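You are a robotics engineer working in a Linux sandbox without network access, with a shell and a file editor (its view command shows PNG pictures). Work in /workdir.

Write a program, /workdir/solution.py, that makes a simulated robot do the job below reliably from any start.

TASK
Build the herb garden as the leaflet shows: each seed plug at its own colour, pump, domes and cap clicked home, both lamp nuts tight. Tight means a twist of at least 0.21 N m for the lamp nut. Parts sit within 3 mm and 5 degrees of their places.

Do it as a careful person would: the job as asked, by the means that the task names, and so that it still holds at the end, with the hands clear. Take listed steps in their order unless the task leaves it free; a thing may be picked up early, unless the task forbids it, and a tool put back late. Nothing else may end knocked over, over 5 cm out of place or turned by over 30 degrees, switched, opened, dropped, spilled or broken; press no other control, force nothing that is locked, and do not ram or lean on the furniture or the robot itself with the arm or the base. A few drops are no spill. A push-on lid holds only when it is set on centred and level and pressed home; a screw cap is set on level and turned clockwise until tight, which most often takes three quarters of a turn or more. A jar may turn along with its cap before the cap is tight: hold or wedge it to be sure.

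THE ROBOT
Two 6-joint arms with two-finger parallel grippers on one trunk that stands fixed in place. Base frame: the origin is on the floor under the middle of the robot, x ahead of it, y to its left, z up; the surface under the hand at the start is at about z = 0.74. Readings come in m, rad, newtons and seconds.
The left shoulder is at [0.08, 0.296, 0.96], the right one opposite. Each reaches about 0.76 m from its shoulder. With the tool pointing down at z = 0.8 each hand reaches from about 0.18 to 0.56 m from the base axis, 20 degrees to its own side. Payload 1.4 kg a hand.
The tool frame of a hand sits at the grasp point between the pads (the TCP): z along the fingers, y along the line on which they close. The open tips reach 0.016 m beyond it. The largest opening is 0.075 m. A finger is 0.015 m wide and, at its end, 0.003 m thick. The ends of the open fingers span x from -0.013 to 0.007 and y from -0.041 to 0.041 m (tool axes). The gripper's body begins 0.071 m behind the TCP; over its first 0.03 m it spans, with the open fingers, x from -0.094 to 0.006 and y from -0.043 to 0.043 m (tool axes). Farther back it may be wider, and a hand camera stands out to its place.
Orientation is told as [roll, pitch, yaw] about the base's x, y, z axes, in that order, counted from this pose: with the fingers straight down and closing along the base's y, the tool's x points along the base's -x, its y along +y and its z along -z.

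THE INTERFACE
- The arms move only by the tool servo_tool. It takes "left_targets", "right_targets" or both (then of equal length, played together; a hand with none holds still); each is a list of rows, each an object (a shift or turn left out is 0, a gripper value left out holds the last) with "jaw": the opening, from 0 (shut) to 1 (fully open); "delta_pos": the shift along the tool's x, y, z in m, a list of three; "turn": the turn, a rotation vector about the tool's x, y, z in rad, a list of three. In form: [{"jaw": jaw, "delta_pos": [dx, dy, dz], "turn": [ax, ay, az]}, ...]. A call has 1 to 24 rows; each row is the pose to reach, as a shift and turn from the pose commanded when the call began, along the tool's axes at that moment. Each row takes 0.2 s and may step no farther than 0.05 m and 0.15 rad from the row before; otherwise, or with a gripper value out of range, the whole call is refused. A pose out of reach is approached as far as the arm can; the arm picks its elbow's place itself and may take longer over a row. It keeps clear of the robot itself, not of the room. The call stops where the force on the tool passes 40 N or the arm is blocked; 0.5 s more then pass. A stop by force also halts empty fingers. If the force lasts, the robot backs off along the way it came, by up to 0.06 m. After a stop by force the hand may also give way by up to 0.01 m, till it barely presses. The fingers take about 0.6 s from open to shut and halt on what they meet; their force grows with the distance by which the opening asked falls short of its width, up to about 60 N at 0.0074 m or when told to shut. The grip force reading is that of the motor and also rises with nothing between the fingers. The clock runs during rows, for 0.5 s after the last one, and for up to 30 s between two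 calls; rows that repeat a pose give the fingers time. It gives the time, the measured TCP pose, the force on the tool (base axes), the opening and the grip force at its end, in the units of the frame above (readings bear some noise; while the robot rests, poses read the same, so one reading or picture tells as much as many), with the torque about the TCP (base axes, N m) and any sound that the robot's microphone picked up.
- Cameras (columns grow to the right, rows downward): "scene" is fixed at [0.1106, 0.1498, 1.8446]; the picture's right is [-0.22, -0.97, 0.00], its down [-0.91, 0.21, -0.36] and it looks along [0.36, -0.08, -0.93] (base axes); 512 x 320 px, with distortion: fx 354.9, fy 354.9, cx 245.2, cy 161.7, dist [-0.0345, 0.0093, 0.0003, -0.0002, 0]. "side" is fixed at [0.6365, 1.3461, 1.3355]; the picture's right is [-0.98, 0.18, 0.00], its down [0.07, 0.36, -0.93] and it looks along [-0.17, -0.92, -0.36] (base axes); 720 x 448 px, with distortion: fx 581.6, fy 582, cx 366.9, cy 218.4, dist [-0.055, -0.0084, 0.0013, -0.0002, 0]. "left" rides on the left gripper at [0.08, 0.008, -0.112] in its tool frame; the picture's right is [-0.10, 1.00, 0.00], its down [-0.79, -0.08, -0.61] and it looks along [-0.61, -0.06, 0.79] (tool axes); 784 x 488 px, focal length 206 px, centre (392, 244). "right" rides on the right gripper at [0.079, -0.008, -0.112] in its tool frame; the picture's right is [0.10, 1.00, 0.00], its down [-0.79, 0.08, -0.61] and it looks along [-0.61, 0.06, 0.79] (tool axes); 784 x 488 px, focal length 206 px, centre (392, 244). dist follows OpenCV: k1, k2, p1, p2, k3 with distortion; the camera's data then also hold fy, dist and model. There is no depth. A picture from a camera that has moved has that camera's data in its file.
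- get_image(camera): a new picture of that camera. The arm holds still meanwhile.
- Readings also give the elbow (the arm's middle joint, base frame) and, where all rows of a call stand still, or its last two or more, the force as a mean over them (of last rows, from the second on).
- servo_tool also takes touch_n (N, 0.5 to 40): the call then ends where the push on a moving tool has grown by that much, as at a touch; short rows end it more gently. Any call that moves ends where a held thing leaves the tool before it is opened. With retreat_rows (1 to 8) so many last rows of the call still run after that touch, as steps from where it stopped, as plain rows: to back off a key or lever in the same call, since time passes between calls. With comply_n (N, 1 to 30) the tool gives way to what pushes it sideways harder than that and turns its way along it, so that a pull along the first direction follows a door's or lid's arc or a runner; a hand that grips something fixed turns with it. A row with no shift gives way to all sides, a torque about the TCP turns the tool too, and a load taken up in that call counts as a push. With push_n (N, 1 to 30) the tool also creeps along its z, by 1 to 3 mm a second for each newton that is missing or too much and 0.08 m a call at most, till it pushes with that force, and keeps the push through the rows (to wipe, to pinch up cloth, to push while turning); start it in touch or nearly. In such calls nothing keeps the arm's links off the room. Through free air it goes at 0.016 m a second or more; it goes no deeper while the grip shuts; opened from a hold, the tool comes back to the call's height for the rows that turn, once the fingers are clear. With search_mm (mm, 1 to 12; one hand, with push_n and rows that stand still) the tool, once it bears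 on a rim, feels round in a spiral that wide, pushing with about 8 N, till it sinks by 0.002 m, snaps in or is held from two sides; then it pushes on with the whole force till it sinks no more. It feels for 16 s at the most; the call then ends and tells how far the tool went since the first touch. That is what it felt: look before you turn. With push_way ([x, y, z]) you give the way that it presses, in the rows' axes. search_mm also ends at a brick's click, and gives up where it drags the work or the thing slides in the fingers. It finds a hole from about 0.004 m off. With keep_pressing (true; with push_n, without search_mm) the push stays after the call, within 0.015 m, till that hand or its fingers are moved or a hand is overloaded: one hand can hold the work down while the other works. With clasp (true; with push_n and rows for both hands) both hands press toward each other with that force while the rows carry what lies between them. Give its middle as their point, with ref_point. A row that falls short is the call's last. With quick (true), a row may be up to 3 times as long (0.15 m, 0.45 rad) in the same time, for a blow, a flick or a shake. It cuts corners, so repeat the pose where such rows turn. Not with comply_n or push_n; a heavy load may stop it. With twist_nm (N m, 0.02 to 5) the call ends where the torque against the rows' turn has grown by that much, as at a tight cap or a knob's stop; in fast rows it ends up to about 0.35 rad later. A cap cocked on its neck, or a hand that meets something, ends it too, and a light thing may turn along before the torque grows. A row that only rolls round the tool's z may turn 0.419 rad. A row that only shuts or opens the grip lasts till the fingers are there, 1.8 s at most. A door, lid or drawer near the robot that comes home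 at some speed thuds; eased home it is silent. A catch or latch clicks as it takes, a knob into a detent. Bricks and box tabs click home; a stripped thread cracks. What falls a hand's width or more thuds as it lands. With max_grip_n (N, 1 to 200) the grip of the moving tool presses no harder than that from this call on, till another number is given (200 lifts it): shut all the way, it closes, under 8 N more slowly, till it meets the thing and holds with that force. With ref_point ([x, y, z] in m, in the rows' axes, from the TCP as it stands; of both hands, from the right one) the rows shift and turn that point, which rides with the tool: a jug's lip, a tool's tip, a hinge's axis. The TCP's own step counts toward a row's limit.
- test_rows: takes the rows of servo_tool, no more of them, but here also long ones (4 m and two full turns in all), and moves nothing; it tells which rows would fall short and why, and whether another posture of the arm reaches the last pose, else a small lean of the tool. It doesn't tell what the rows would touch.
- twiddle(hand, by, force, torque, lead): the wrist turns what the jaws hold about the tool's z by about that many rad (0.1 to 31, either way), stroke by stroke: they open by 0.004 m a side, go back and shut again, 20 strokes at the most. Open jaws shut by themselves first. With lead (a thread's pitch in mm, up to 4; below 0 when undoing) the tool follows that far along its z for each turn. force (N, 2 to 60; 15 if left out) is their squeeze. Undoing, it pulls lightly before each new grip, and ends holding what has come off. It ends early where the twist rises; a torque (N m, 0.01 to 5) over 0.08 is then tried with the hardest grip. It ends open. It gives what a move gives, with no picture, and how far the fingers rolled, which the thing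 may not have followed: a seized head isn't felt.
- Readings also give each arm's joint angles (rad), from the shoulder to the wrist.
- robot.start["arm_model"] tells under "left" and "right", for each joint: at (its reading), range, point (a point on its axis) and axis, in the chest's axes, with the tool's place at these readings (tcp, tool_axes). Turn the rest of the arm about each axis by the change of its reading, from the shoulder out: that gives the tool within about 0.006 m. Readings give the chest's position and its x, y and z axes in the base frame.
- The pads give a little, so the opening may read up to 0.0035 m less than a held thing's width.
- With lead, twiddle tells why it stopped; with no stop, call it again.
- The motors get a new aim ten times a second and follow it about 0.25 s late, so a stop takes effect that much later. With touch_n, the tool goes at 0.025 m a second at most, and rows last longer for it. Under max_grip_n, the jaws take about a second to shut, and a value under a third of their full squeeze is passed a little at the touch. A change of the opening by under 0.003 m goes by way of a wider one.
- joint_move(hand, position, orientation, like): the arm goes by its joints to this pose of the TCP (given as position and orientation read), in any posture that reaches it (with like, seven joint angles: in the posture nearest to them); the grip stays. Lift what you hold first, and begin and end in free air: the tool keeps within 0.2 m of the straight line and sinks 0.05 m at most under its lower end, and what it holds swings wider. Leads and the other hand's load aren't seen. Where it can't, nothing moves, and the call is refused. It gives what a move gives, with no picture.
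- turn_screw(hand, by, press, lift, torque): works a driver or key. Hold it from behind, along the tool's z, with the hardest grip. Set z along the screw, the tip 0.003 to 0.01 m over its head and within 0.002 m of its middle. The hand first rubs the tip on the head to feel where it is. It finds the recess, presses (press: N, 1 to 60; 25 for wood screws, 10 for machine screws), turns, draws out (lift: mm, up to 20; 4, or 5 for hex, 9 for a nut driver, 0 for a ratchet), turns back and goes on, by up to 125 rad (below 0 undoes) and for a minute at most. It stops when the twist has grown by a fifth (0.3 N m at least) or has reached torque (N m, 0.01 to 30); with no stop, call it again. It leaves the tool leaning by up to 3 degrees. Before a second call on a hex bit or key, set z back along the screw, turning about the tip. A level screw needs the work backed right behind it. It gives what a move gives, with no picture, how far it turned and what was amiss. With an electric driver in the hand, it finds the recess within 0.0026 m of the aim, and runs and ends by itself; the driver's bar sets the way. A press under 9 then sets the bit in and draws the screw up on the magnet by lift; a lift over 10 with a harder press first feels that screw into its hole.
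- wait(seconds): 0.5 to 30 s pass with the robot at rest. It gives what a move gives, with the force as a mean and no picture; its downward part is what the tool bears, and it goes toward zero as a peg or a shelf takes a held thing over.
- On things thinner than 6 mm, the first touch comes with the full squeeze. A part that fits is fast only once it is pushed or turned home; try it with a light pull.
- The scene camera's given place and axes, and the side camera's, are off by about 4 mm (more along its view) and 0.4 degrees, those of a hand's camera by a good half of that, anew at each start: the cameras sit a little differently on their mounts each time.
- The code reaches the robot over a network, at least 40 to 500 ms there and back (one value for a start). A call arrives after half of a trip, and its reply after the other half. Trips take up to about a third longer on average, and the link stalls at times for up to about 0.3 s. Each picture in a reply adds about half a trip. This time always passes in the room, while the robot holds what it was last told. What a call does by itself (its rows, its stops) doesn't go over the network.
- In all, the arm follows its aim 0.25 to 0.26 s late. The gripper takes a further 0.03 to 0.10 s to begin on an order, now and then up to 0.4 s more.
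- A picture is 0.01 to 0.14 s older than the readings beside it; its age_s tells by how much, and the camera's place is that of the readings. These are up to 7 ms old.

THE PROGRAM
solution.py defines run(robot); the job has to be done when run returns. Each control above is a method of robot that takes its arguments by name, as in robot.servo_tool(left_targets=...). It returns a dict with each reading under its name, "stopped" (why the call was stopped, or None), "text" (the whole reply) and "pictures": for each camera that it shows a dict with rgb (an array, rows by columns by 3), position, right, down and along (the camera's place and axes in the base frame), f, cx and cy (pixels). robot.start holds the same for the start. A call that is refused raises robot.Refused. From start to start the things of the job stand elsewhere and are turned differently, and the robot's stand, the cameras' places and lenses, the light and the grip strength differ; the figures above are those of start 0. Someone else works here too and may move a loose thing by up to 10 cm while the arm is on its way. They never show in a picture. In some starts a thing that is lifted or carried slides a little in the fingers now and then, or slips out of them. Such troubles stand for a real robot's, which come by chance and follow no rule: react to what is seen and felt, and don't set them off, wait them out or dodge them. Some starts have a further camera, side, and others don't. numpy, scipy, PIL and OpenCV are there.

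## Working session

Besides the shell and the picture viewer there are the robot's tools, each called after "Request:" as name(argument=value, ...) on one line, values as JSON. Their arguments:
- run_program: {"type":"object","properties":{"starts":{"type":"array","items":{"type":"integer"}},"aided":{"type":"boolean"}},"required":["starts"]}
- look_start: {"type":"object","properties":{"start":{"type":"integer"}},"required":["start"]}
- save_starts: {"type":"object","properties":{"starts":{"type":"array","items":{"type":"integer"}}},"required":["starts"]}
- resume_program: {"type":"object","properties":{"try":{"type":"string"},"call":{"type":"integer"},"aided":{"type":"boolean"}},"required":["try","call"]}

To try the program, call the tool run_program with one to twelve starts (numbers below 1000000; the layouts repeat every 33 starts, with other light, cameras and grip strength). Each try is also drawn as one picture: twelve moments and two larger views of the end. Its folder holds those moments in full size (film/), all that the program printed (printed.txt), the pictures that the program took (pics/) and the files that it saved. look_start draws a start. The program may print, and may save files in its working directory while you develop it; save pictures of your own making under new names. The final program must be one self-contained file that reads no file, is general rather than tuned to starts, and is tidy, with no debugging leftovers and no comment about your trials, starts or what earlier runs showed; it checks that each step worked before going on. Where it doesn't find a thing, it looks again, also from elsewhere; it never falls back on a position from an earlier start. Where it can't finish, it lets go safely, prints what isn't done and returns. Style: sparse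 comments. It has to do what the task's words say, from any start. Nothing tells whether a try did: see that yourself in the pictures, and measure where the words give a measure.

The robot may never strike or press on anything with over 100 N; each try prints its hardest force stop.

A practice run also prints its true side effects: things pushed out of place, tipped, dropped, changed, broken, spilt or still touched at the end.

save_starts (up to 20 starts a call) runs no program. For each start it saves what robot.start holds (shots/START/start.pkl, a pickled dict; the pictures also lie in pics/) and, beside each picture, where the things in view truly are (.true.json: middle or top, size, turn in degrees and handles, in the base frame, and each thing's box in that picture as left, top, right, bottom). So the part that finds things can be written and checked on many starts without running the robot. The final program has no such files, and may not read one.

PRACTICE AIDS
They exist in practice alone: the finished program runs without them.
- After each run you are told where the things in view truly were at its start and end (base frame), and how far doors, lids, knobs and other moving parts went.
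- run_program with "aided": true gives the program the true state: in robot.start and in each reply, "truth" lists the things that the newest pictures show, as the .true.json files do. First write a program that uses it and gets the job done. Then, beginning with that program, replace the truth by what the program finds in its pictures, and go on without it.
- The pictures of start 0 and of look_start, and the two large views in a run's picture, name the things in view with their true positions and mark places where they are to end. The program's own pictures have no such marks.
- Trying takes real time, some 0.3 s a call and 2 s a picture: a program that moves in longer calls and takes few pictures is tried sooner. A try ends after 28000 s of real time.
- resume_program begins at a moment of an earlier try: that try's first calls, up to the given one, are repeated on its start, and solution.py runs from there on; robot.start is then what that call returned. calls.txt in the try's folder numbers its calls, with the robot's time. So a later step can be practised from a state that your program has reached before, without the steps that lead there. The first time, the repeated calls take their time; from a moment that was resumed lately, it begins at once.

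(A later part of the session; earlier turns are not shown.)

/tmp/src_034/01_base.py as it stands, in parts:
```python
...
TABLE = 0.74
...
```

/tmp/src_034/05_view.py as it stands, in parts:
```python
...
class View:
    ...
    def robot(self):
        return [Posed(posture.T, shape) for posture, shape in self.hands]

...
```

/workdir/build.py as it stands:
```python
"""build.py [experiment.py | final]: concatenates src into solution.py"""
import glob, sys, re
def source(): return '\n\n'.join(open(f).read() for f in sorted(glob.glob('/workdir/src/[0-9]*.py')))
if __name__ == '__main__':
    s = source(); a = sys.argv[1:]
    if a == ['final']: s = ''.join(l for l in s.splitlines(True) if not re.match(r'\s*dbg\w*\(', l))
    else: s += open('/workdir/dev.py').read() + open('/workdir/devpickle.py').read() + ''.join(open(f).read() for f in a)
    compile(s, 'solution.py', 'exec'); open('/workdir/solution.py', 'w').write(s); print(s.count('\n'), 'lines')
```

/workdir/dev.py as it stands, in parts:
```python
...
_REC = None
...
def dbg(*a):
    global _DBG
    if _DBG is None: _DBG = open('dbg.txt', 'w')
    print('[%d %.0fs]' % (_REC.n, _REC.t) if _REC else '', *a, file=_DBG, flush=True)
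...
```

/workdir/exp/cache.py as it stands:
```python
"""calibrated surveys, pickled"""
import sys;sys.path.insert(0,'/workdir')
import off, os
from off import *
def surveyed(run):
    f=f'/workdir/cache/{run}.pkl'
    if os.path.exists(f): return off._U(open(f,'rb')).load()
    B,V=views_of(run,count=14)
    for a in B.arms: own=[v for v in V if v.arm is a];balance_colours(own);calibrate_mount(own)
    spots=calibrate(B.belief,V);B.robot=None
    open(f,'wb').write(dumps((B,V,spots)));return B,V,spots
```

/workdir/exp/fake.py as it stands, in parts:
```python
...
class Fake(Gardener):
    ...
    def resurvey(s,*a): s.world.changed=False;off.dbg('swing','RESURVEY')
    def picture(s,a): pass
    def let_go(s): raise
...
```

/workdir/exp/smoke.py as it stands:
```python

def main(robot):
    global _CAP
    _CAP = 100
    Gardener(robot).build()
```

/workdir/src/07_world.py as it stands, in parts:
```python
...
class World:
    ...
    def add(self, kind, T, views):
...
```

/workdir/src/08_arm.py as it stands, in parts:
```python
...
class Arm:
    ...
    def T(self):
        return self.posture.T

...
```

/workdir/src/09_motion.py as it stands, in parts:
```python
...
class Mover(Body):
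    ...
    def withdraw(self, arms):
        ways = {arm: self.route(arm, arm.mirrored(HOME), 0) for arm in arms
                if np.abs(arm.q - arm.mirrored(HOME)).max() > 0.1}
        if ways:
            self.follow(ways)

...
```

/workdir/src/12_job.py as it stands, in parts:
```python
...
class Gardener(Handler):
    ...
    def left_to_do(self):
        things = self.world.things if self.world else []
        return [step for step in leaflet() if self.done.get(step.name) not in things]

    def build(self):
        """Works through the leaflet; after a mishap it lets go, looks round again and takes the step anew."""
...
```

```bash
cd /workdir && cat exp/ab2.py | head -20; cat > exp/drop.py <<'EOF'
# experiment: the jaws open in mid-carry, to practise the recovery
import os, random
_START = int(os.getcwd().split('start')[-1].split('_')[0])
_RND = random.Random(_START)
_PLAN = [['pump', 'pump', 'deck', 'deck'], ['post', 'post', 'bar']][_START % 3 > 0]
_ALL = list(leaflet()); _K = [s.name for s in _ALL].index('post 1')
def leaflet(): return _ALL[:3] + _ALL[_K:_K + 3] * (_START % 3 > 0)
class Dropper(Gardener):
    due = None
    def spots(s, t, *a): return (p for p in super().spots(t, *a) if t.kind in ('deck', 'pump') or p[2] < TABLE + 0.01)
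    def grasp(s, thing, *holds):
        super().grasp(thing, *holds)
        s.due = None
        fresh = s.left_to_do()[0].name not in _HIT or thing.kind == 'deck' and len(_PLAN) == 1 and _RND.random() < 0.6
        if thing.kind in _PLAN and fresh:
            s.due = _REC.t + _RND.uniform(2.5, 6.5), _RND.choice(holds).arm
    def play(s, ways, width=None, **o):
        if s.due and s.due[1] in ways and s.due[1].held and width is None:
            (t, arm), n = s.due, max(map(len, ways.values()))
            k = max(1, int((t - _REC.t - 0.5) / 0.2))
            if k < n:
                s.due = None; _PLAN.remove(arm.held.kind); _HIT.add(s.left_to_do()[0].name)
                super().play({a: w[:k] for a, w in ways.items()})
                dbg('DROPPED', arm.held.kind, arm.side, arm.T[:3, 3])
                super().play({arm: [arm.aim] * 2}, arm.width + 0.012)
                if arm.held.kind == 'bar': super().play({arm: [arm.aim] * 3})
                super().play({arm: [arm.aim] * 8}, 0)
                return False
        return super().play(ways, width, **o)
_HIT = set()
def main(robot):
    G = Dropper(robot)
    try: G.build()
    except (Mishap, robot.Refused) as m: print('Stopped', m)
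    G.let_go(); G.withdraw(G.arms)
EOF
python build.py exp/drop.py && timeout 200 python exp/fake.py 024_start108 && cat exp/smoke.py | head -20; sed -i 's/MISHAP|/MISHAP|DROPPED|/' mis.sh; cat mis.sh
```

```text
def main(robot):
    global leaflet, _CAP
    _CAP = 1400
    start = int(os.getcwd().split('start')[-1]); mode = 'AB'[start // 33 % 2]
    steps = list(leaflet()); k = [s.name for s in steps].index('post 1')
    steps = steps[:3] + steps[k:] if mode == 'A' else steps[:k]
    if mode == 'A':
        spots = Planner.spots
        Planner.spots = lambda s, t, *a: (p for p in spots(s, t, *a) if t.kind == 'deck' or p[2] < TABLE + 0.01)
    leaflet = lambda: steps
    G = Gardener(robot); G.build()
    if mode == 'A':
        nut = G.done['nut 2']; arm = G.nearer(nut.T); grips = G.swing(arm, nut)[8:15]
        G.go({arm: arm.solve(raised(pose(nut.T[:3, 3]) @ grips[0], 0.025))}, 0.055)
        for squeeze in (5, 8, 11, 15, 20, 26, 34, 45, 60):
            G.gap_under(arm, nut); centre = pose(nut.T[:3, 3])
            G.approach({arm: centre @ grips[0]}, 2.5 * MM, 2 * MM); G.shut([arm], squeeze)
            way = arm.lead([arm.solve(raised(centre @ g, -MM)) for g in grips]); tw = []
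            for q in way[1:]: G.play({arm: [q]}); tw.append(arm.twist)
2734 lines
#!/bin/bash
# mis.sh RUNGLOB: mishaps, gone/found after the survey, stops
for r in runs/$1; do echo "== $r $(tail -1 $r/dbg.txt | cut -c1-30)"; awk '/SAVED survey/{f=1} f' $r/dbg.txt | grep -E "MISHAP|DROPPED|gone|found|>>.*(stop|heard|reach)" | grep -v "heard: snap" | sed -E 's/ [0-9]+s\]/]/; s/ +/ /g; s/(\.[0-9][0-9][0-9])[0-9]+/\1/g' | cut -c1-${3:-110} | head -${2:-14}; doneTraceback (most recent call last):
  File "/workdir/exp/fake.py", line 42, in <module>
    try: G.build()
         ~~~~~~~^^
  File "/workdir/src/12_job.py", line 390, in build
    self.done[step.name] = getattr(self, step.action)(*map(self.done.get, step.anchors), *step.arguments)
                           ~~~~~~~~~~~~~~~~~~~~~~~~~~^^^^^^^^^^^^^^^^^^^^^^^^^^^^^^^^^^^^^^^^^^^^^^^^^^^^
  File "/workdir/src/12_job.py", line 340, in fit
    self.deliver(self.start_nut if kind == 'nut' else self.insert, arm, seat)
    ~~~~~~~~~~~~^^^^^^^^^^^^^^^^^^^^^^^^^^^^^^^^^^^^^^^^^^^^^^^^^^^^^^^^^^^^^
  File "/workdir/src/12_job.py", line 295, in deliver
    return put(arm, place)
  File "/workdir/src/11_hands.py", line 342, in insert
    spin = self.thread(arm, seat)
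  File "/workdir/src/11_hands.py", line 280, in thread
    self.enter(functools.partial(sight, height=gate.height * MM), gate)
    ~~~~~~~~~~^^^^^^^^^^^^^^^^^^^^^^^^^^^^^^^^^^^^^^^^^^^^^^^^^^^^^^^^^
  File "/workdir/src/11_hands.py", line 251, in enter
    aims = self.line_up(sight, gate.play * MM, hop)
  File "/workdir/src/11_hands.py", line 216, in line_up
    aims, goals, worst = sight(seen), {}, 0
                         ~~~~~^^^^^^
  File "/workdir/src/11_hands.py", line 269, in sight
    self.glance(arm, thing, seat.parent)  # What shows through a dome would mislead.
    ~~~~~~~~~~~^^^^^^^^^^^^^^^^^^^^^^^^^
  File "/workdir/src/09_motion.py", line 182, in glance
    eye = view.T[:3, 3]
          ^^^^^^
AttributeError: 'NoneType' object has no attribute 'T'
```

```bash
cd /workdir && sed -i 's/    def picture(s,a): pass/    def picture(s,a): pass\n    def glance(s,*a): pass/' exp/fake.py && timeout 200 python exp/fake.py 024_start108
```

```text
024_start108 sim 895 cpu 13 [0.41 0.05] [10, 10] basil:r10 v pump:l10 v cap:l10 v nut:l10 v nut:r10 v pump:l10 deck:l10 basket:l10 basket:l50 basket:l10 basket:l20 basil:l10 thyme:r30 dill:r10 chive:r10 dome:r10 v dome:l10 dome:r20 T-7 dome:r10 dome:r10 T-3 T0 cap:l10 T-0 post:r10 v post:l50 post:r10 [10, 10] nut:l10 nut:r10 s[23, 24]
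```

Request:
run_program(starts=[264,265,267,271,272,273,278,279,281,283,289,299])

```text
start 264: the program ran to its end; ended at 914 s after 445 calls; force stops 0; side effects: none; picture: runs/041_start264/film.png
truly, at the start (base frame, m): garden tank middle [0.56, 0.069, 0.775], turned -77.0 degrees; pod deck middle [0.441, 0.367, 0.751], turned 3.0 degrees; pod basket middle [0.605, 0.493, 0.764], turned 143.0 degrees; basil seed plug middle [0.423, -0.075, 0.77], turned 12.0 degrees; pod basket middle [0.477, 0.553, 0.764], turned 85.0 degrees; thyme seed plug middle [0.496, -0.166, 0.776], turned -90.0 degrees; pod basket middle [0.729, 0.317, 0.764], turned -17.0 degrees; dill seed plug middle [0.664, -0.163, 0.751], turned 77.0 degrees; pod basket middle [0.349, 0.539, 0.764], turned 40.0 degrees; chive seed plug middle [0.376, -0.166, 0.776], turned -90.0 degrees; lamp bar middle [0.316, 0.064, 0.748], turned -94.0 degrees; lamp post middle [0.571, -0.321, 0.835], turned -117.0 degrees; lamp post middle [0.646, -0.359, 0.835], turned -117.0 degrees; water pump middle [0.391, 0.247, 0.758], turned 167.0 degrees; pod dome middle [0.324, -0.245, 0.758], turned 64.0 degrees; pod dome middle [0.408, -0.262, 0.758], turned -93.0 degrees
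truly, at the end (base frame, m): garden tank middle [0.439, 0.058, 0.775], turned -94.0 degrees; pod deck middle [0.441, 0.367, 0.751], turned 3.0 degrees; pod basket middle [0.605, 0.493, 0.764], turned 143.0 degrees; basil seed plug middle [0.355, -0.339, 0.77], turned -17.0 degrees; pod basket middle [0.477, 0.553, 0.764], turned 85.0 degrees; thyme seed plug middle [0.496, -0.166, 0.776], turned -90.0 degrees; pod basket middle [0.729, 0.317, 0.764], turned -17.0 degrees; dill seed plug middle [0.664, -0.163, 0.751], turned 77.0 degrees; pod basket middle [0.349, 0.539, 0.764], turned 40.0 degrees; chive seed plug middle [0.376, -0.166, 0.776], turned -90.0 degrees; lamp bar middle [0.315, 0.064, 0.748], turned -94.0 degrees; lamp post middle [0.571, -0.321, 0.835], turned -117.0 degrees; lamp post middle [0.646, -0.359, 0.835], turned -117.0 degrees; water pump middle [0.456, 0.172, 0.766], turned 160.0 degrees; pod dome middle [0.324, -0.245, 0.758], turned 64.0 degrees; pod dome middle [0.408, -0.262, 0.758], turned -93.0 degrees
Stopped no pump is to be found

start 265: the program ran to its end; ended at 998 s after 499 calls; force stops 0; side effects: none; picture: runs/041_start265/film.png
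truly, at the start (base frame, m): garden tank middle [0.589, -0.003, 0.775], turned 97.0 degrees; pod deck middle [0.425, 0.261, 0.751], turned -2.0 degrees; pod basket middle [0.473, 0.514, 0.764], turned 170.0 degrees; basil seed plug middle [0.355, -0.067, 0.77], turned 102.0 degrees; pod basket middle [0.279, 0.4, 0.764], turned -152.0 degrees; thyme seed plug middle [0.506, -0.196, 0.751], turned 163.0 degrees; pod basket middle [0.673, 0.353, 0.764], turned -165.0 degrees; dill seed plug middle [0.538, -0.317, 0.77], turned -33.0 degrees; pod basket middle [0.454, 0.407, 0.764], turned 160.0 degrees; chive seed plug middle [0.343, -0.317, 0.77], turned 158.0 degrees; lamp bar middle [0.288, -0.035, 0.748], turned -89.0 degrees; lamp post middle [0.524, -0.485, 0.835], turned -82.0 degrees; lamp post middle [0.607, -0.473, 0.835], turned -82.0 degrees; water pump middle [0.369, 0.062, 0.758], turned 62.0 degrees; pod dome middle [0.364, -0.419, 0.758], turned 91.0 degrees; pod dome middle [0.449, -0.353, 0.758], turned -58.0 degrees
truly, at the end (base frame, m): garden tank middle [0.413, -0.003, 0.775], turned 89.0 degrees; pod deck middle [0.412, -0.002, 0.813], turned 89.0 degrees; pod basket middle [0.473, 0.514, 0.764], turned 170.0 degrees; basil seed plug middle [0.363, 0.387, 0.77], turned 161.0 degrees; pod basket middle [0.279, 0.4, 0.764], turned -152.0 degrees; thyme seed plug middle [0.42, -0.5, 0.751], turned 164.0 degrees; pod basket middle [0.673, 0.353, 0.764], turned -165.0 degrees; dill seed plug middle [0.538, -0.317, 0.77], turned -33.0 degrees; pod basket middle [0.454, 0.407, 0.764], turned 160.0 degrees; chive seed plug middle [0.343, -0.317, 0.77], turned 158.0 degrees; lamp bar middle [0.288, -0.035, 0.748], turned -89.0 degrees; lamp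 post middle [-0.141, -0.183, 0.054], turned 54.0 degrees; lamp post middle [0.411, -0.169, 0.867], turned -91.0 degrees; water pump middle [0.413, -0.003, 0.766], turned 89.0 degrees; pod dome middle [0.364, -0.419, 0.758], turned 91.0 degrees; pod dome middle [0.449, -0.353, 0.758], turned -58.0 degrees
Stopped no post is to be found

start 267: the program ran to its end; ended at 855 s after 419 calls; force stops 0; side effects: none; picture: runs/041_start267/film.png
truly, at the start (base frame, m): garden tank middle [0.576, 0.036, 0.775], turned -100.0 degrees; pod deck middle [0.499, 0.31, 0.751], turned -6.0 degrees; pod basket middle [0.721, 0.387, 0.764], turned 2.0 degrees; basil seed plug middle [0.359, -0.121, 0.77], turned 130.0 degrees; pod basket middle [0.381, 0.46, 0.764], turned 33.0 degrees; thyme seed plug middle [0.414, -0.136, 0.77], turned 68.0 degrees; pod basket middle [0.411, 0.53, 0.764], turned 11.0 degrees; dill seed plug middle [0.647, -0.217, 0.751], turned -104.0 degrees; pod basket middle [0.559, 0.473, 0.764], turned -166.0 degrees; chive seed plug middle [0.36, -0.225, 0.776], turned -90.0 degrees; lamp bar middle [0.295, 0.017, 0.748], turned -90.0 degrees; lamp post middle [0.458, -0.396, 0.835], turned -107.0 degrees; lamp post middle [0.539, -0.42, 0.835], turned -107.0 degrees; water pump middle [0.404, 0.189, 0.758], turned 23.0 degrees; pod dome middle [0.327, -0.336, 0.758], turned -11.0 degrees; pod dome middle [0.421, -0.303, 0.758], turned -83.0 degrees
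truly, at the end (base frame, m): garden tank middle [0.413, 0.008, 0.775], turned -89.0 degrees; pod deck middle [0.499, 0.31, 0.751], turned -6.0 degrees; pod basket middle [0.721, 0.387, 0.764], turned 2.0 degrees; basil seed plug middle [0.411, -0.474, 0.77], turned 80.0 degrees; pod basket middle [0.381, 0.46, 0.764], turned 33.0 degrees; thyme seed plug middle [0.348, -0.425, 0.77], turned 18.0 degrees; pod basket middle [0.411, 0.53, 0.764], turned 11.0 degrees; dill seed plug middle [0.647, -0.217, 0.751], turned -104.0 degrees; pod basket middle [0.559, 0.473, 0.764], turned -166.0 degrees; chive seed plug middle [0.36, -0.225, 0.776], turned -90.0 degrees; lamp bar middle [0.295, 0.017, 0.748], turned -90.0 degrees; lamp post middle [0.458, -0.396, 0.835], turned -107.0 degrees; lamp post middle [0.539, -0.42, 0.835], turned -107.0 degrees; water pump middle [0.401, -0.002, 0.772], turned -89.0 degrees; pod dome middle [0.327, -0.336, 0.758], turned -11.0 degrees; pod dome middle [0.421, -0.303, 0.758], turned -83.0 degrees
Stopped no pump is to be found

start 271: the program ran to its end; ended at 1163 s after 771 calls; force stops 6, the hardest at 42 N; side effects: none; picture: runs/041_start271/film.png
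truly, at the start (base frame, m): garden tank middle [0.592, 0.035, 0.775], turned -96.0 degrees; pod deck middle [0.643, 0.327, 0.751], turned -13.0 degrees; pod basket middle [0.44, 0.413, 0.764], turned -12.0 degrees; basil seed plug middle [0.448, -0.142, 0.77], turned 154.0 degrees; pod basket middle [0.382, 0.306, 0.764], turned 147.0 degrees; thyme seed plug middle [0.532, -0.237, 0.776], turned -90.0 degrees; pod basket middle [0.366, 0.48, 0.764], turned -68.0 degrees; dill seed plug middle [0.592, -0.236, 0.776], turned -90.0 degrees; pod basket middle [0.667, 0.498, 0.764], turned 59.0 degrees; chive seed plug middle [0.318, -0.314, 0.77], turned -157.0 degrees; lamp bar middle [0.345, 0.042, 0.748], turned 92.0 degrees; lamp post middle [0.598, -0.388, 0.835], turned -117.0 degrees; lamp post middle [0.673, -0.426, 0.835], turned -117.0 degrees; water pump middle [0.418, 0.149, 0.758], turned -138.0 degrees; pod dome middle [0.386, -0.31, 0.758], turned 59.0 degrees; pod dome middle [0.459, -0.336, 0.758], turned -75.0 degrees
truly, at the end (base frame, m): garden tank middle [0.471, -0.001, 0.775], turned -90.0 degrees; pod deck middle [0.471, -0.001, 0.813], turned -90.0 degrees; pod basket middle [0.44, 0.413, 0.764], turned -12.0 degrees; basil seed plug middle [0.38, -0.391, 0.77], turned 103.0 degrees; pod basket middle [0.382, 0.306, 0.764], turned 147.0 degrees; thyme seed plug middle [0.532, -0.237, 0.776], turned -90.0 degrees; pod basket middle [0.366, 0.48, 0.764], turned -68.0 degrees; dill seed plug middle [0.592, -0.237, 0.776], turned -90.0 degrees; pod basket middle [0.667, 0.498, 0.764], turned 59.0 degrees; chive seed plug middle [0.318, -0.314, 0.77], turned -157.0 degrees; lamp bar middle [0.356, 0.053, 0.748], turned 98.0 degrees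; lamp post middle [0.471, 0.165, 0.867], turned 0.0 degrees; lamp post middle [0.471, -0.167, 0.867], turned -90.0 degrees; water pump middle [0.471, -0.001, 0.766], turned 90.0 degrees; pod dome middle [0.386, -0.31, 0.758], turned 59.0 degrees; pod dome middle [0.459, -0.336, 0.758], turned -75.0 degrees
Stopped a move was stopped

start 272: the program ran to its end; ended at 574 s after 367 calls; force stops 0; side effects: none; picture: runs/041_start272/film.png
truly, at the start (base frame, m): garden tank middle [0.534, 0.012, 0.775], turned -100.0 degrees; pod deck middle [0.381, 0.295, 0.751], turned -2.0 degrees; pod basket middle [0.279, 0.5, 0.764], turned -110.0 degrees; basil seed plug middle [0.375, -0.138, 0.77], turned 160.0 degrees; pod basket middle [0.471, 0.407, 0.764], turned 71.0 degrees; thyme seed plug middle [0.437, -0.224, 0.776], turned -90.0 degrees; pod basket middle [0.406, 0.428, 0.764], turned -82.0 degrees; dill seed plug middle [0.547, -0.247, 0.776], turned -60.0 degrees; pod basket middle [0.389, 0.497, 0.764], turned 50.0 degrees; chive seed plug middle [0.259, -0.281, 0.751], turned 0.0 degrees; lamp bar middle [0.241, 0.01, 0.748], turned -91.0 degrees; lamp post middle [0.352, -0.425, 0.835], turned -67.0 degrees; lamp post middle [0.43, -0.393, 0.835], turned -67.0 degrees; water pump middle [0.325, 0.158, 0.758], turned 43.0 degrees; pod dome middle [0.262, -0.332, 0.758], turned -112.0 degrees; pod dome middle [0.332, -0.306, 0.758], turned -100.0 degrees
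truly, at the end (base frame, m): garden tank middle [0.414, -0.003, 0.775], turned -90.0 degrees; pod deck middle [0.413, -0.002, 0.813], turned -90.0 degrees; pod basket middle [0.279, 0.5, 0.764], turned -110.0 degrees; basil seed plug middle [0.518, -0.338, 0.77], turned 130.0 degrees; pod basket middle [0.471, 0.407, 0.764], turned 71.0 degrees; thyme seed plug middle [0.437, -0.224, 0.776], turned -90.0 degrees; pod basket middle [0.406, 0.428, 0.764], turned -82.0 degrees; dill seed plug middle [0.547, -0.247, 0.776], turned -60.0 degrees; pod basket middle [0.389, 0.497, 0.764], turned 50.0 degrees; chive seed plug middle [0.259, -0.281, 0.751], turned 0.0 degrees; lamp bar middle [0.415, -0.002, 0.938], turned -90.0 degrees; lamp post middle [0.415, -0.168, 0.867], turned -89.0 degrees; lamp post middle [0.413, 0.164, 0.868], turned 0.0 degrees; water pump middle [0.414, -0.003, 0.766], turned -90.0 degrees; pod dome middle [0.262, -0.332, 0.758], turned -112.0 degrees; pod dome middle [0.332, -0.306, 0.758], turned -100.0 degrees

start 273: the program ran to its end; ended at 837 s after 436 calls; force stops 0; side effects: none; picture: runs/041_start273/film.png
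truly, at the start (base frame, m): garden tank middle [0.526, 0.053, 0.775], turned -93.0 degrees; pod deck middle [0.385, 0.377, 0.751], turned 3.0 degrees; pod basket middle [0.268, 0.511, 0.764], turned -148.0 degrees; basil seed plug middle [0.417, -0.037, 0.77], turned 118.0 degrees; pod basket middle [0.71, 0.368, 0.764], turned -144.0 degrees; thyme seed plug middle [0.43, -0.175, 0.776], turned -90.0 degrees; pod basket middle [0.458, 0.602, 0.764], turned -93.0 degrees; dill seed plug middle [0.547, -0.172, 0.776], turned -14.0 degrees; pod basket middle [0.415, 0.498, 0.764], turned 14.0 degrees; chive seed plug middle [0.31, -0.175, 0.776], turned -90.0 degrees; lamp bar middle [0.253, 0.059, 0.748], turned -83.0 degrees; lamp post middle [0.411, -0.354, 0.835], turned -97.0 degrees; lamp post middle [0.494, -0.364, 0.835], turned -97.0 degrees; water pump middle [0.365, 0.237, 0.758], turned 22.0 degrees; pod dome middle [0.252, -0.281, 0.758], turned 120.0 degrees; pod dome middle [0.33, -0.334, 0.758], turned -98.0 degrees
truly, at the end (base frame, m): garden tank middle [0.412, 0.047, 0.775], turned -96.0 degrees; pod deck middle [0.384, 0.368, 0.751], turned 3.0 degrees; pod basket middle [0.268, 0.511, 0.764], turned -148.0 degrees; basil seed plug middle [0.434, -0.27, 0.77], turned 98.0 degrees; pod basket middle [0.71, 0.368, 0.764], turned -144.0 degrees; thyme seed plug middle [0.43, -0.175, 0.776], turned -90.0 degrees; pod basket middle [0.458, 0.602, 0.764], turned -93.0 degrees; dill seed plug middle [0.547, -0.172, 0.776], turned -14.0 degrees; pod basket middle [0.415, 0.498, 0.764], turned 14.0 degrees; chive seed plug middle [0.31, -0.175, 0.776], turned -90.0 degrees; lamp bar middle [0.253, 0.059, 0.748], turned -83.0 degrees; lamp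 post middle [0.411, -0.354, 0.835], turned -97.0 degrees; lamp post middle [0.494, -0.364, 0.835], turned -97.0 degrees; water pump middle [0.402, 0.057, 0.772], turned 85.0 degrees; pod dome middle [0.252, -0.281, 0.758], turned 120.0 degrees; pod dome middle [0.33, -0.334, 0.758], turned -98.0 degrees
Stopped the pump is not where it was seen

start 278: the program ran to its end; ended at 978 s after 591 calls; force stops 0; side effects: none; picture: runs/041_start278/film.png
truly, at the start (base frame, m): garden tank middle [0.589, -0.007, 0.775], turned -94.0 degrees; pod deck middle [0.48, 0.266, 0.751], turned -3.0 degrees; pod basket middle [0.376, 0.388, 0.764], turned -103.0 degrees; basil seed plug middle [0.461, -0.271, 0.776], turned -92.0 degrees; pod basket middle [0.457, 0.152, 0.764], turned 71.0 degrees; thyme seed plug middle [0.521, -0.273, 0.776], turned -92.0 degrees; pod basket middle [0.613, 0.449, 0.764], turned -15.0 degrees; dill seed plug middle [0.716, -0.251, 0.77], turned -111.0 degrees; pod basket middle [0.535, 0.386, 0.764], turned -41.0 degrees; chive seed plug middle [0.401, -0.269, 0.776], turned -92.0 degrees; lamp bar middle [0.359, -0.04, 0.748], turned -92.0 degrees; lamp post middle [0.455, -0.492, 0.835], turned -72.0 degrees; lamp post middle [0.535, -0.465, 0.835], turned -72.0 degrees; water pump middle [0.457, 0.077, 0.758], turned 16.0 degrees; pod dome middle [0.39, -0.358, 0.758], turned -112.0 degrees; pod dome middle [0.492, -0.357, 0.758], turned -116.0 degrees
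truly, at the end (base frame, m): garden tank middle [0.502, 0.005, 0.775], turned -90.0 degrees; pod deck middle [0.502, 0.005, 0.813], turned -90.0 degrees; pod basket middle [0.376, 0.388, 0.764], turned -103.0 degrees; basil seed plug middle [0.461, -0.271, 0.776], turned -92.0 degrees; pod basket middle [0.464, 0.456, 0.764], turned 111.0 degrees; thyme seed plug middle [0.526, -0.282, 0.777], turned -98.0 degrees; pod basket middle [0.613, 0.449, 0.764], turned -15.0 degrees; dill seed plug middle [0.716, -0.251, 0.77], turned -111.0 degrees; pod basket middle [0.535, 0.386, 0.764], turned -41.0 degrees; chive seed plug middle [0.401, -0.269, 0.776], turned -92.0 degrees; lamp bar middle [0.503, 0.006, 0.938], turned -90.0 degrees; lamp post middle [0.502, -0.161, 0.867], turned 0.0 degrees; lamp post middle [0.503, 0.172, 0.868], turned -90.0 degrees; water pump middle [0.502, 0.005, 0.766], turned 90.0 degrees; pod dome middle [0.39, -0.358, 0.758], turned -112.0 degrees; pod dome middle [0.492, -0.357, 0.758], turned -116.0 degrees

start 279: the program ran to its end; ended at 753 s after 381 calls; force stops 0; side effects: none; picture: runs/041_start279/film.png
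truly, at the start (base frame, m): garden tank middle [0.56, 0.13, 0.775], turned -90.0 degrees; pod deck middle [0.528, 0.477, 0.751], turned -6.0 degrees; pod basket middle [0.448, 0.618, 0.764], turned -41.0 degrees; basil seed plug middle [0.469, -0.087, 0.77], turned 65.0 degrees; pod basket middle [0.318, 0.38, 0.764], turned 101.0 degrees; thyme seed plug middle [0.57, -0.084, 0.77], turned -83.0 degrees; pod basket middle [0.355, 0.611, 0.764], turned -149.0 degrees; dill seed plug middle [0.68, -0.055, 0.77], turned -162.0 degrees; pod basket middle [0.696, 0.269, 0.764], turned 180.0 degrees; chive seed plug middle [0.375, -0.07, 0.77], turned 120.0 degrees; lamp bar middle [0.354, 0.155, 0.748], turned 88.0 degrees; lamp post middle [0.488, -0.299, 0.835], turned -101.0 degrees; lamp post middle [0.57, -0.315, 0.835], turned -101.0 degrees; water pump middle [0.457, 0.356, 0.758], turned -67.0 degrees; pod dome middle [0.341, -0.216, 0.758], turned -91.0 degrees; pod dome middle [0.452, -0.225, 0.758], turned -99.0 degrees
truly, at the end (base frame, m): garden tank middle [0.478, 0.094, 0.775], turned -94.0 degrees; pod deck middle [0.528, 0.477, 0.751], turned -6.0 degrees; pod basket middle [0.448, 0.618, 0.764], turned -41.0 degrees; basil seed plug middle [0.338, -0.301, 0.77], turned 35.0 degrees; pod basket middle [0.318, 0.38, 0.764], turned 101.0 degrees; thyme seed plug middle [0.462, -0.391, 0.77], turned -154.0 degrees; pod basket middle [0.355, 0.611, 0.764], turned -149.0 degrees; dill seed plug middle [0.68, -0.055, 0.77], turned -162.0 degrees; pod basket middle [0.696, 0.269, 0.764], turned 180.0 degrees; chive seed plug middle [0.375, -0.07, 0.77], turned 120.0 degrees; lamp bar middle [0.354, 0.155, 0.748], turned 88.0 degrees; lamp post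 middle [0.488, -0.299, 0.835], turned -101.0 degrees; lamp post middle [0.57, -0.315, 0.835], turned -101.0 degrees; water pump middle [0.477, 0.156, 0.766], turned -86.0 degrees; pod dome middle [0.341, -0.216, 0.758], turned -91.0 degrees; pod dome middle [0.452, -0.225, 0.758], turned -99.0 degrees
Stopped no pump is to be found

start 281: the program ran to its end; ended at 1073 s after 567 calls; force stops 0; side effects: none; picture: runs/041_start281/film.png
truly, at the start (base frame, m): garden tank middle [0.638, 0.0, 0.775], turned -91.0 degrees; pod deck middle [0.627, 0.32, 0.751], turned 7.0 degrees; pod basket middle [0.466, 0.159, 0.764], turned 84.0 degrees; basil seed plug middle [0.47, -0.275, 0.776], turned -90.0 degrees; pod basket middle [0.353, 0.445, 0.764], turned -67.0 degrees; thyme seed plug middle [0.53, -0.275, 0.776], turned -90.0 degrees; pod basket middle [0.415, 0.316, 0.764], turned 48.0 degrees; dill seed plug middle [0.731, -0.297, 0.77], turned -65.0 degrees; pod basket middle [0.499, 0.459, 0.764], turned -117.0 degrees; chive seed plug middle [0.377, -0.187, 0.77], turned 32.0 degrees; lamp bar middle [0.362, 0.039, 0.748], turned -82.0 degrees; lamp post middle [0.519, -0.455, 0.835], turned -86.0 degrees; lamp post middle [0.602, -0.448, 0.835], turned -86.0 degrees; water pump middle [0.445, 0.1, 0.758], turned -90.0 degrees; pod dome middle [0.372, -0.407, 0.758], turned 143.0 degrees; pod dome middle [0.485, -0.36, 0.758], turned -125.0 degrees
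truly, at the end (base frame, m): garden tank middle [0.51, -0.036, 0.775], turned -88.0 degrees; pod deck middle [0.51, -0.037, 0.813], turned -88.0 degrees; pod basket middle [0.426, 0.21, 0.764], turned 94.0 degrees; basil seed plug middle [0.47, -0.275, 0.776], turned -90.0 degrees; pod basket middle [0.353, 0.445, 0.764], turned -67.0 degrees; thyme seed plug middle [0.53, -0.275, 0.776], turned -90.0 degrees; pod basket middle [0.415, 0.316, 0.764], turned 48.0 degrees; dill seed plug middle [0.731, -0.297, 0.77], turned -65.0 degrees; pod basket middle [0.499, 0.459, 0.764], turned -117.0 degrees; chive seed plug middle [0.377, -0.187, 0.77], turned 32.0 degrees; lamp bar middle [0.51, -0.037, 0.938], turned -88.0 degrees; lamp post middle [0.515, -0.202, 0.867], turned 92.0 degrees; lamp post middle [0.505, 0.13, 0.867], turned 2.0 degrees; water pump middle [0.51, -0.036, 0.766], turned -88.0 degrees; pod dome middle [0.372, -0.407, 0.758], turned 143.0 degrees; pod dome middle [0.326, -0.486, 0.758], turned -131.0 degrees

start 283: the program ran to its end; ended at 566 s after 358 calls; force stops 0; side effects: none; picture: runs/041_start283/film.png
truly, at the start (base frame, m): garden tank middle [0.564, 0.011, 0.775], turned -89.0 degrees; pod deck middle [0.481, 0.291, 0.751], turned 1.0 degrees; pod basket middle [0.647, 0.43, 0.764], turned 39.0 degrees; basil seed plug middle [0.394, -0.339, 0.77], turned -46.0 degrees; pod basket middle [0.508, 0.472, 0.764], turned -74.0 degrees; thyme seed plug middle [0.534, -0.276, 0.776], turned -90.0 degrees; pod basket middle [0.429, 0.475, 0.764], turned -99.0 degrees; dill seed plug middle [0.594, -0.276, 0.776], turned -90.0 degrees; pod basket middle [0.706, 0.052, 0.764], turned -133.0 degrees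; chive seed plug middle [0.345, -0.336, 0.77], turned -131.0 degrees; lamp bar middle [0.344, -0.042, 0.748], turned -94.0 degrees; lamp post middle [0.521, -0.458, 0.835], turned -89.0 degrees; lamp post middle [0.605, -0.456, 0.835], turned -89.0 degrees; water pump middle [0.449, 0.112, 0.758], turned 5.0 degrees; pod dome middle [0.357, -0.421, 0.758], turned -39.0 degrees; pod dome middle [0.449, -0.344, 0.758], turned -87.0 degrees
truly, at the end (base frame, m): garden tank middle [0.479, 0.004, 0.775], turned -90.0 degrees; pod deck middle [0.479, 0.004, 0.813], turned -90.0 degrees; pod basket middle [0.647, 0.43, 0.764], turned 39.0 degrees; basil seed plug middle [0.394, -0.339, 0.77], turned -46.0 degrees; pod basket middle [0.508, 0.472, 0.764], turned -74.0 degrees; thyme seed plug middle [0.534, -0.276, 0.776], turned -90.0 degrees; pod basket middle [0.429, 0.475, 0.764], turned -99.0 degrees; dill seed plug middle [0.594, -0.276, 0.776], turned -90.0 degrees; pod basket middle [0.706, 0.052, 0.764], turned -133.0 degrees; chive seed plug middle [0.345, -0.336, 0.77], turned -131.0 degrees; lamp bar middle [0.48, 0.005, 0.938], turned -90.0 degrees; lamp post middle [0.478, 0.17, 0.867], turned 1.0 degrees; lamp post middle [0.481, -0.162, 0.867], turned -89.0 degrees; water pump middle [0.479, 0.004, 0.766], turned 91.0 degrees; pod dome middle [0.357, -0.421, 0.758], turned -39.0 degrees; pod dome middle [0.449, -0.344, 0.758], turned -87.0 degrees

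start 289: the program ran to its end; ended at 1200 s after 639 calls; force stops 0; side effects: none; picture: runs/041_start289/film.png
truly, at the start (base frame, m): garden tank middle [0.594, -0.048, 0.775], turned -92.0 degrees; pod deck middle [0.748, 0.304, 0.751], turned 2.0 degrees; pod basket middle [0.562, 0.302, 0.764], turned 177.0 degrees; basil seed plug middle [0.357, -0.247, 0.77], turned 15.0 degrees; pod basket middle [0.574, 0.412, 0.764], turned 51.0 degrees; thyme seed plug middle [0.53, -0.325, 0.776], turned -90.0 degrees; pod basket middle [0.414, 0.238, 0.764], turned -17.0 degrees; dill seed plug middle [0.511, -0.267, 0.77], turned -55.0 degrees; pod basket middle [0.468, 0.361, 0.764], turned -2.0 degrees; chive seed plug middle [0.309, -0.315, 0.77], turned 75.0 degrees; lamp bar middle [0.342, -0.029, 0.748], turned -93.0 degrees; lamp post middle [0.515, -0.515, 0.835], turned -79.0 degrees; lamp post middle [0.598, -0.499, 0.835], turned -79.0 degrees; water pump middle [0.455, 0.033, 0.758], turned 83.0 degrees; pod dome middle [0.39, -0.433, 0.758], turned 150.0 degrees; pod dome middle [0.484, -0.406, 0.758], turned -36.0 degrees
truly, at the end (base frame, m): garden tank middle [0.476, -0.003, 0.775], turned -90.0 degrees; pod deck middle [0.475, -0.002, 0.813], turned -90.0 degrees; pod basket middle [0.562, 0.302, 0.764], turned 177.0 degrees; basil seed plug middle [0.357, -0.247, 0.77], turned 15.0 degrees; pod basket middle [0.574, 0.412, 0.764], turned 51.0 degrees; thyme seed plug middle [0.53, -0.325, 0.776], turned -90.0 degrees; pod basket middle [0.414, 0.238, 0.764], turned -17.0 degrees; dill seed plug middle [0.511, -0.267, 0.77], turned -55.0 degrees; pod basket middle [0.468, 0.361, 0.764], turned -2.0 degrees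; chive seed plug middle [0.309, -0.315, 0.77], turned 75.0 degrees; lamp bar middle [0.342, -0.029, 0.748], turned -93.0 degrees; lamp post middle [0.478, 0.163, 0.867], turned 0.0 degrees; lamp post middle [0.05, 0.187, 0.054], turned -99.0 degrees; water pump middle [0.476, -0.003, 0.766], turned 90.0 degrees; pod dome middle [0.39, -0.433, 0.758], turned 150.0 degrees; pod dome middle [0.484, -0.406, 0.758], turned -36.0 degrees
Stopped no post is to be found

start 299: the program ran to its end; ended at 915 s after 569 calls; force stops 0; side effects: none; picture: runs/041_start299/film.png
truly, at the start (base frame, m): garden tank middle [0.51, -0.02, 0.775], turned -90.0 degrees; pod deck middle [0.5, 0.261, 0.751], turned 6.0 degrees; pod basket middle [0.321, 0.374, 0.764], turned 76.0 degrees; basil seed plug middle [0.42, -0.275, 0.776], turned -90.0 degrees; pod basket middle [0.77, 0.352, 0.764], turned 36.0 degrees; thyme seed plug middle [0.464, -0.23, 0.77], turned 1.0 degrees; pod basket middle [0.64, 0.123, 0.764], turned -5.0 degrees; dill seed plug middle [0.658, -0.249, 0.77], turned 82.0 degrees; pod basket middle [0.431, 0.443, 0.764], turned -135.0 degrees; chive seed plug middle [0.365, -0.187, 0.77], turned 3.0 degrees; lamp bar middle [0.294, 0.002, 0.748], turned -89.0 degrees; lamp post middle [0.55, -0.481, 0.835], turned -84.0 degrees; lamp post middle [0.633, -0.471, 0.835], turned -84.0 degrees; water pump middle [0.388, 0.081, 0.758], turned -62.0 degrees; pod dome middle [0.356, -0.43, 0.758], turned 86.0 degrees; pod dome middle [0.396, -0.349, 0.758], turned -71.0 degrees
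truly, at the end (base frame, m): garden tank middle [0.425, 0.001, 0.775], turned -91.0 degrees; pod deck middle [0.424, 0.002, 0.813], turned -91.0 degrees; pod basket middle [0.321, 0.374, 0.764], turned 76.0 degrees; basil seed plug middle [0.42, -0.275, 0.776], turned -90.0 degrees; pod basket middle [0.77, 0.352, 0.764], turned 36.0 degrees; thyme seed plug middle [0.464, -0.23, 0.77], turned 1.0 degrees; pod basket middle [0.64, 0.123, 0.764], turned -5.0 degrees; dill seed plug middle [0.658, -0.249, 0.77], turned 82.0 degrees; pod basket middle [0.431, 0.443, 0.764], turned -135.0 degrees; chive seed plug middle [0.29, -0.495, 0.77], turned -57.0 degrees; lamp bar middle [0.426, 0.002, 0.938], turned -91.0 degrees; lamp post middle [0.428, 0.167, 0.867], turned -1.0 degrees; lamp post middle [0.422, -0.165, 0.867], turned 89.0 degrees; water pump middle [0.425, 0.001, 0.766], turned -91.0 degrees; pod dome middle [0.356, -0.43, 0.758], turned 86.0 degrees; pod dome middle [0.396, -0.349, 0.758], turned -71.0 degrees
```

```bash
cd /workdir; ./mis.sh "041_*" 22 90 | grep -v "no p.* is to be found"
```

```text
== runs/041_start264 [445 914s] cpu 232.369778778
[47] DROPPED pump left [0.316 0.153 0.797]
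[49] MISHAP in hand a move was stopped
[117] DROPPED pump left [0.412 0.083 0.894]
[119] MISHAP in hand a move was stopped
[120] MISHAP pump a move was stopped
[145] found pump [0.411 0.368 0.759] 0.24 90
[154] MISHAP pump the pump is not where it was seen
[178] gone pump
[178] found pump [0.412 0.361 0.746] 0.24 0
[210] found pump [0.464 0.367 0.74 ] 0.22 0
[241] found pump [0.457 0.34 0.743] 0.18 0
[252] MISHAP pump the pump is not where it was seen
[276] gone pump
[297] found pump [0.445 0.363 0.761] 0.22 90
[329] found pump [0.41 0.37 0.762] 0.25 90
[381] found pump [0.339 0.356 0.757] 0.20 90
[433] found pump [0.359 0.37 0.759] 0.22 90
== runs/041_start265 [499 998s] cpu 159.05414264
[184] DROPPED post right [ 0.42 -0.165 0.965]
[186] >> heard: thud, thud
[186] MISHAP in hand a move was stopped
[187] MISHAP post 1 a move was stopped
[212] found post [0.282 0.065 0.756] 0.22 0
[272] found post [0.676 0.347 0.748] 0.21 90
[299] found post [0.283 0.011 0.754] 0.20 0
[332] found post [ 0.284 -0.03 0.755] 0.19 1
[365] found post [0.667 0.392 0.747] 0.19 90
[397] found post [0.683 0.414 0.745] 0.22 90
[426] found post [0.284 0.284 0.74 ] 0.18 1
[458] found post [ 0.698 -0.02 0.74 ] 0.21 1
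[485] found post [ 0.288 -0.005 0.757] 0.17 0
== runs/041_start267 [419 855s] cpu 166.141923314
[59] DROPPED pump left [0.307 0.127 0.809]
[61] MISHAP in hand a move was stopped
[62] MISHAP tank within reach a move was stopped
[87] found pump [0.31 0.124 0.756] 0.62 0
[160] DROPPED pump right [ 0.409 -0.008 0.895]
[161] >> heard: thud
[162] MISHAP in hand a move was stopped
[163] MISHAP pump a move was stopped
[188] found pump [0.434 0.308 0.759] 0.30 90
[219] found pump [0.48 0.3 0.744] 0.39 0
[228] MISHAP pump the pump is not where it was seen
[252] gone pump
[252] found pump [0.475 0.301 0.744] 0.30 0
[283] found pump [0.479 0.288 0.761] 0.31 90
[314] found pump [0.409 0.309 0.759] 0.33 90
[345] found pump [0.424 0.29 0.761] 0.25 90
[376] found pump [0.581 0.29 0.761] 0.26 90
== runs/041_start271 [771 1162s] cpu 100.828612554
[48] >> stopped in row 2 (left hand): the held thing left the tool; the commanded pose is 
[50] MISHAP in hand a move was stopped
[51] MISHAP tank within reach a move was stopped
[76] found pump [0.42 0.153 0.74 ] 0.67 0
[163] MISHAP in hand the pump met something on its way down
[215] DROPPED post right [ 0.401 -0.221 0.99 ]
[217] MISHAP in hand a move was stopped
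[218] MISHAP post 1 a move was stopped
[243] found post [ 0.41 -0.215 0.76 ] 0.51 0
[265] MISHAP in hand the post met something on its way down
[302] DROPPED post right [ 0.539 -0.2 1.009]
[303] >> heard: thud
[304] MISHAP in hand a move was stopped
[305] MISHAP post 2 a move was stopped
[330] found post [ 0.695 -0.223 0.752] 0.31 91
[363] MISHAP in hand the post met something on its way down
[371] MISHAP in hand the post met something on its way down
[379] MISHAP in hand the post met something on its way down
[380] MISHAP post 2 the post met something on its way down
[449] MISHAP in hand the post met something on its way down
[484] DROPPED bar right [ 0.398 -0.145 0.988]
[490] MISHAP lamp bar a move was stopped
== runs/041_start272 [367 574s] cpu 58.936110368
[169] DROPPED post right [ 0.306 -0.058 0.897]
[171] MISHAP in hand a move was stopped
[221] DROPPED post right [ 0.396 -0.353 0.947]
[223] MISHAP in hand a move was stopped
[224] MISHAP post 2 a move was stopped
[249] found post [ 0.393 -0.35 0.74 ] 0.37 1
[301] DROPPED bar right [ 0.302 -0.15 0.99 ]
[307] MISHAP lamp bar a move was stopped
[332] found bar [0.241 0.014 0.739] 0.72 0
== runs/041_start273 [436 837s] cpu 148.919452079
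[47] DROPPED pump left [0.33 0.153 0.849]
[49] MISHAP in hand a move was stopped
[50] MISHAP tank within reach a move was stopped
[75] found pump [0.342 0.087 0.755] 0.44 90
[167] DROPPED pump left [0.405 0.055 0.895]
[168] >> heard: thud
[169] MISHAP in hand a move was stopped
[170] MISHAP pump a move was stopped
[195] found pump [0.463 0.375 0.745] 0.28 0
[226] found pump [0.404 0.363 0.744] 0.28 0
[233] MISHAP pump there is no place to set the pump down
[260] MISHAP pump the pump is not where it was seen
[284] gone pump
[284] found pump [0.363 0.362 0.74 ] 0.28 0
[316] found pump [0.395 0.367 0.759] 0.31 90
[348] found pump [0.406 0.364 0.742] 0.25 0
[362] MISHAP pump the fingers did not close on the pump
[386] gone pump
[386] found pump [0.404 0.365 0.743] 0.27 0
== runs/041_start278 [591 978s] cpu 85.823492742
[157] DROPPED post right [0.433 0.053 1.001]
[159] MISHAP in hand a move was stopped
[160] MISHAP post 1 a move was stopped
[185] found post [0.253 0.167 0.746] 0.53 90
[223] MISHAP in hand the post met something on its way down
[270] MISHAP in hand the post does not go all the way down
[294] MISHAP in hand the post does not go all the way down
[295] MISHAP post 1 the post does not go all the way down
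[309] >> heard: thud
[333] gone post
[333] found post [0.314 0.213 0.746] 0.54 90
[424] DROPPED post right [ 0.474 -0.254 0.981]
[426] MISHAP in hand a move was stopped
[427] MISHAP post 2 a move was stopped
[452] found post [ 0.445 -0.337 0.768] 0.29 90
[526] DROPPED bar right [ 0.388 -0.187 0.988]
[532] MISHAP lamp bar a move was stopped
[557] found bar [ 0.344 -0.041 0.739] 0.68 4
== runs/041_start279 [381 753s] cpu 172.767743175
[119] DROPPED pump left [0.496 0.156 0.865]
[120] >> heard: thud
[121] MISHAP in hand a move was stopped
[122] MISHAP pump a move was stopped
[147] found pump [0.549 0.457 0.742] 0.32 0
[178] found pump [0.54 0.455 0.757] 0.25 90
[209] found pump [0.522 0.451 0.757] 0.31 90
[241] found pump [0.506 0.458 0.741] 0.25 0
[250] MISHAP pump the pump is not where it was seen
[274] gone pump
[274] found pump [0.504 0.464 0.762] 0.19 90
[306] found pump [0.451 0.477 0.743] 0.21 0
[337] found pump [0.466 0.461 0.758] 0.19 90
[368] found pump [0.494 0.447 0.758] 0.23 90
== runs/041_start281 [567 1073s] cpu 88.643342872
[142] MISHAP deck the deck is not where it was seen
[166] gone deck
[166] found deck [0.595 0.281 0.739] 0.65 0
[193] DROPPED post right [ 0.514 -0.415 0.928]
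[195] MISHAP in hand a move was stopped
[196] MISHAP post 1 a move was stopped
[221] found post [ 0.534 -0.321 0.747] 0.39 90
[277] MISHAP in hand the post met something on its way down
[285] MISHAP in hand the post met something on its way down
[293] MISHAP in hand the post met something on its way down
[294] MISHAP post 1 the post met something on its way down
[385] DROPPED post right [ 0.492 -0.578 0.797]
[387] MISHAP in hand a move was stopped
[388] MISHAP post 2 a move was stopped
[413] found post [ 0.566 -0.48 0.745] 0.49 89
[497] DROPPED bar left [0.393 0.19 0.989]
[503] MISHAP lamp bar a move was stopped
[529] found bar [0.364 0.046 0.74 ] 0.77 1
== runs/041_start283 [358 566s] cpu 61.135420978
[147] DROPPED post right [ 0.51 -0.045 1.007]
[149] MISHAP in hand a move was stopped
[150] MISHAP post 1 a move was stopped
[175] found post [ 0.511 -0.04 0.806] 0.29 0
[243] DROPPED post right [ 0.473 -0.161 0.969]
[245] MISHAP in hand a move was stopped
[294] DROPPED bar right [ 0.466 -0.177 0.99 ]
[300] MISHAP lamp bar a move was stopped
[325] found bar [ 0.346 -0.042 0.74 ] 0.74 4
== runs/041_start289 [639 1200s] cpu 253.154950331
[173] DROPPED post right [0.475 0.03 0.996]
[175] MISHAP in hand a move was stopped
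[176] MISHAP post 1 a move was stopped
[193] >> heard: thud
[196] >> heard: thud, thud
[201] found post [ 0.3 -0.235 0.74 ] 0.23 0
[282] found post [0.406 0.055 0.74 ] 0.18 0
[314] found post [ 0.288 -0.154 0.738] 0.17 0
[346] found post [ 0.371 -0.222 0.738] 0.18 0
[378] found post [ 0.609 -0.354 0.744] 0.17 90
[452] found post [ 0.283 -0.031 0.738] 0.20 0
[485] found post [ 0.295 -0.172 0.738] 0.17 1
[559] found post [0.276 0.024 0.741] 0.18 1
== runs/041_start299 [569 914s] cpu 91.015734226
[183] DROPPED post right [ 0.615 -0.236 0.972]
[184] >> heard: thud
[185] MISHAP in hand a move was stopped
[186] MISHAP post 1 a move was stopped
[211] found post [ 0.621 -0.233 0.74 ] 0.36 0
[279] DROPPED post right [ 0.625 -0.367 0.951]
[281] MISHAP in hand a move was stopped
[282] MISHAP post 2 a move was stopped
[307] gone dome
[307] found dome [ 0.487 -0.429 0.74 ] 0.86 0
[307] found post [ 0.512 -0.391 0.746] 0.49 90
[394] MISHAP in hand the post met something on its way down
[404] MISHAP in hand the post met something on its way down
[407] MISHAP in hand the post cannot be brought there in this grip
[408] MISHAP post 2 the post cannot be brought there in this grip
[434] found post [ 0.498 -0.437 0.746] 0.51 90
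[504] DROPPED bar left [0.419 0.178 0.987]
[510] MISHAP lamp bar a move was stopped
[536] found bar [0.314 0.012 0.74 ] 0.68 1
```

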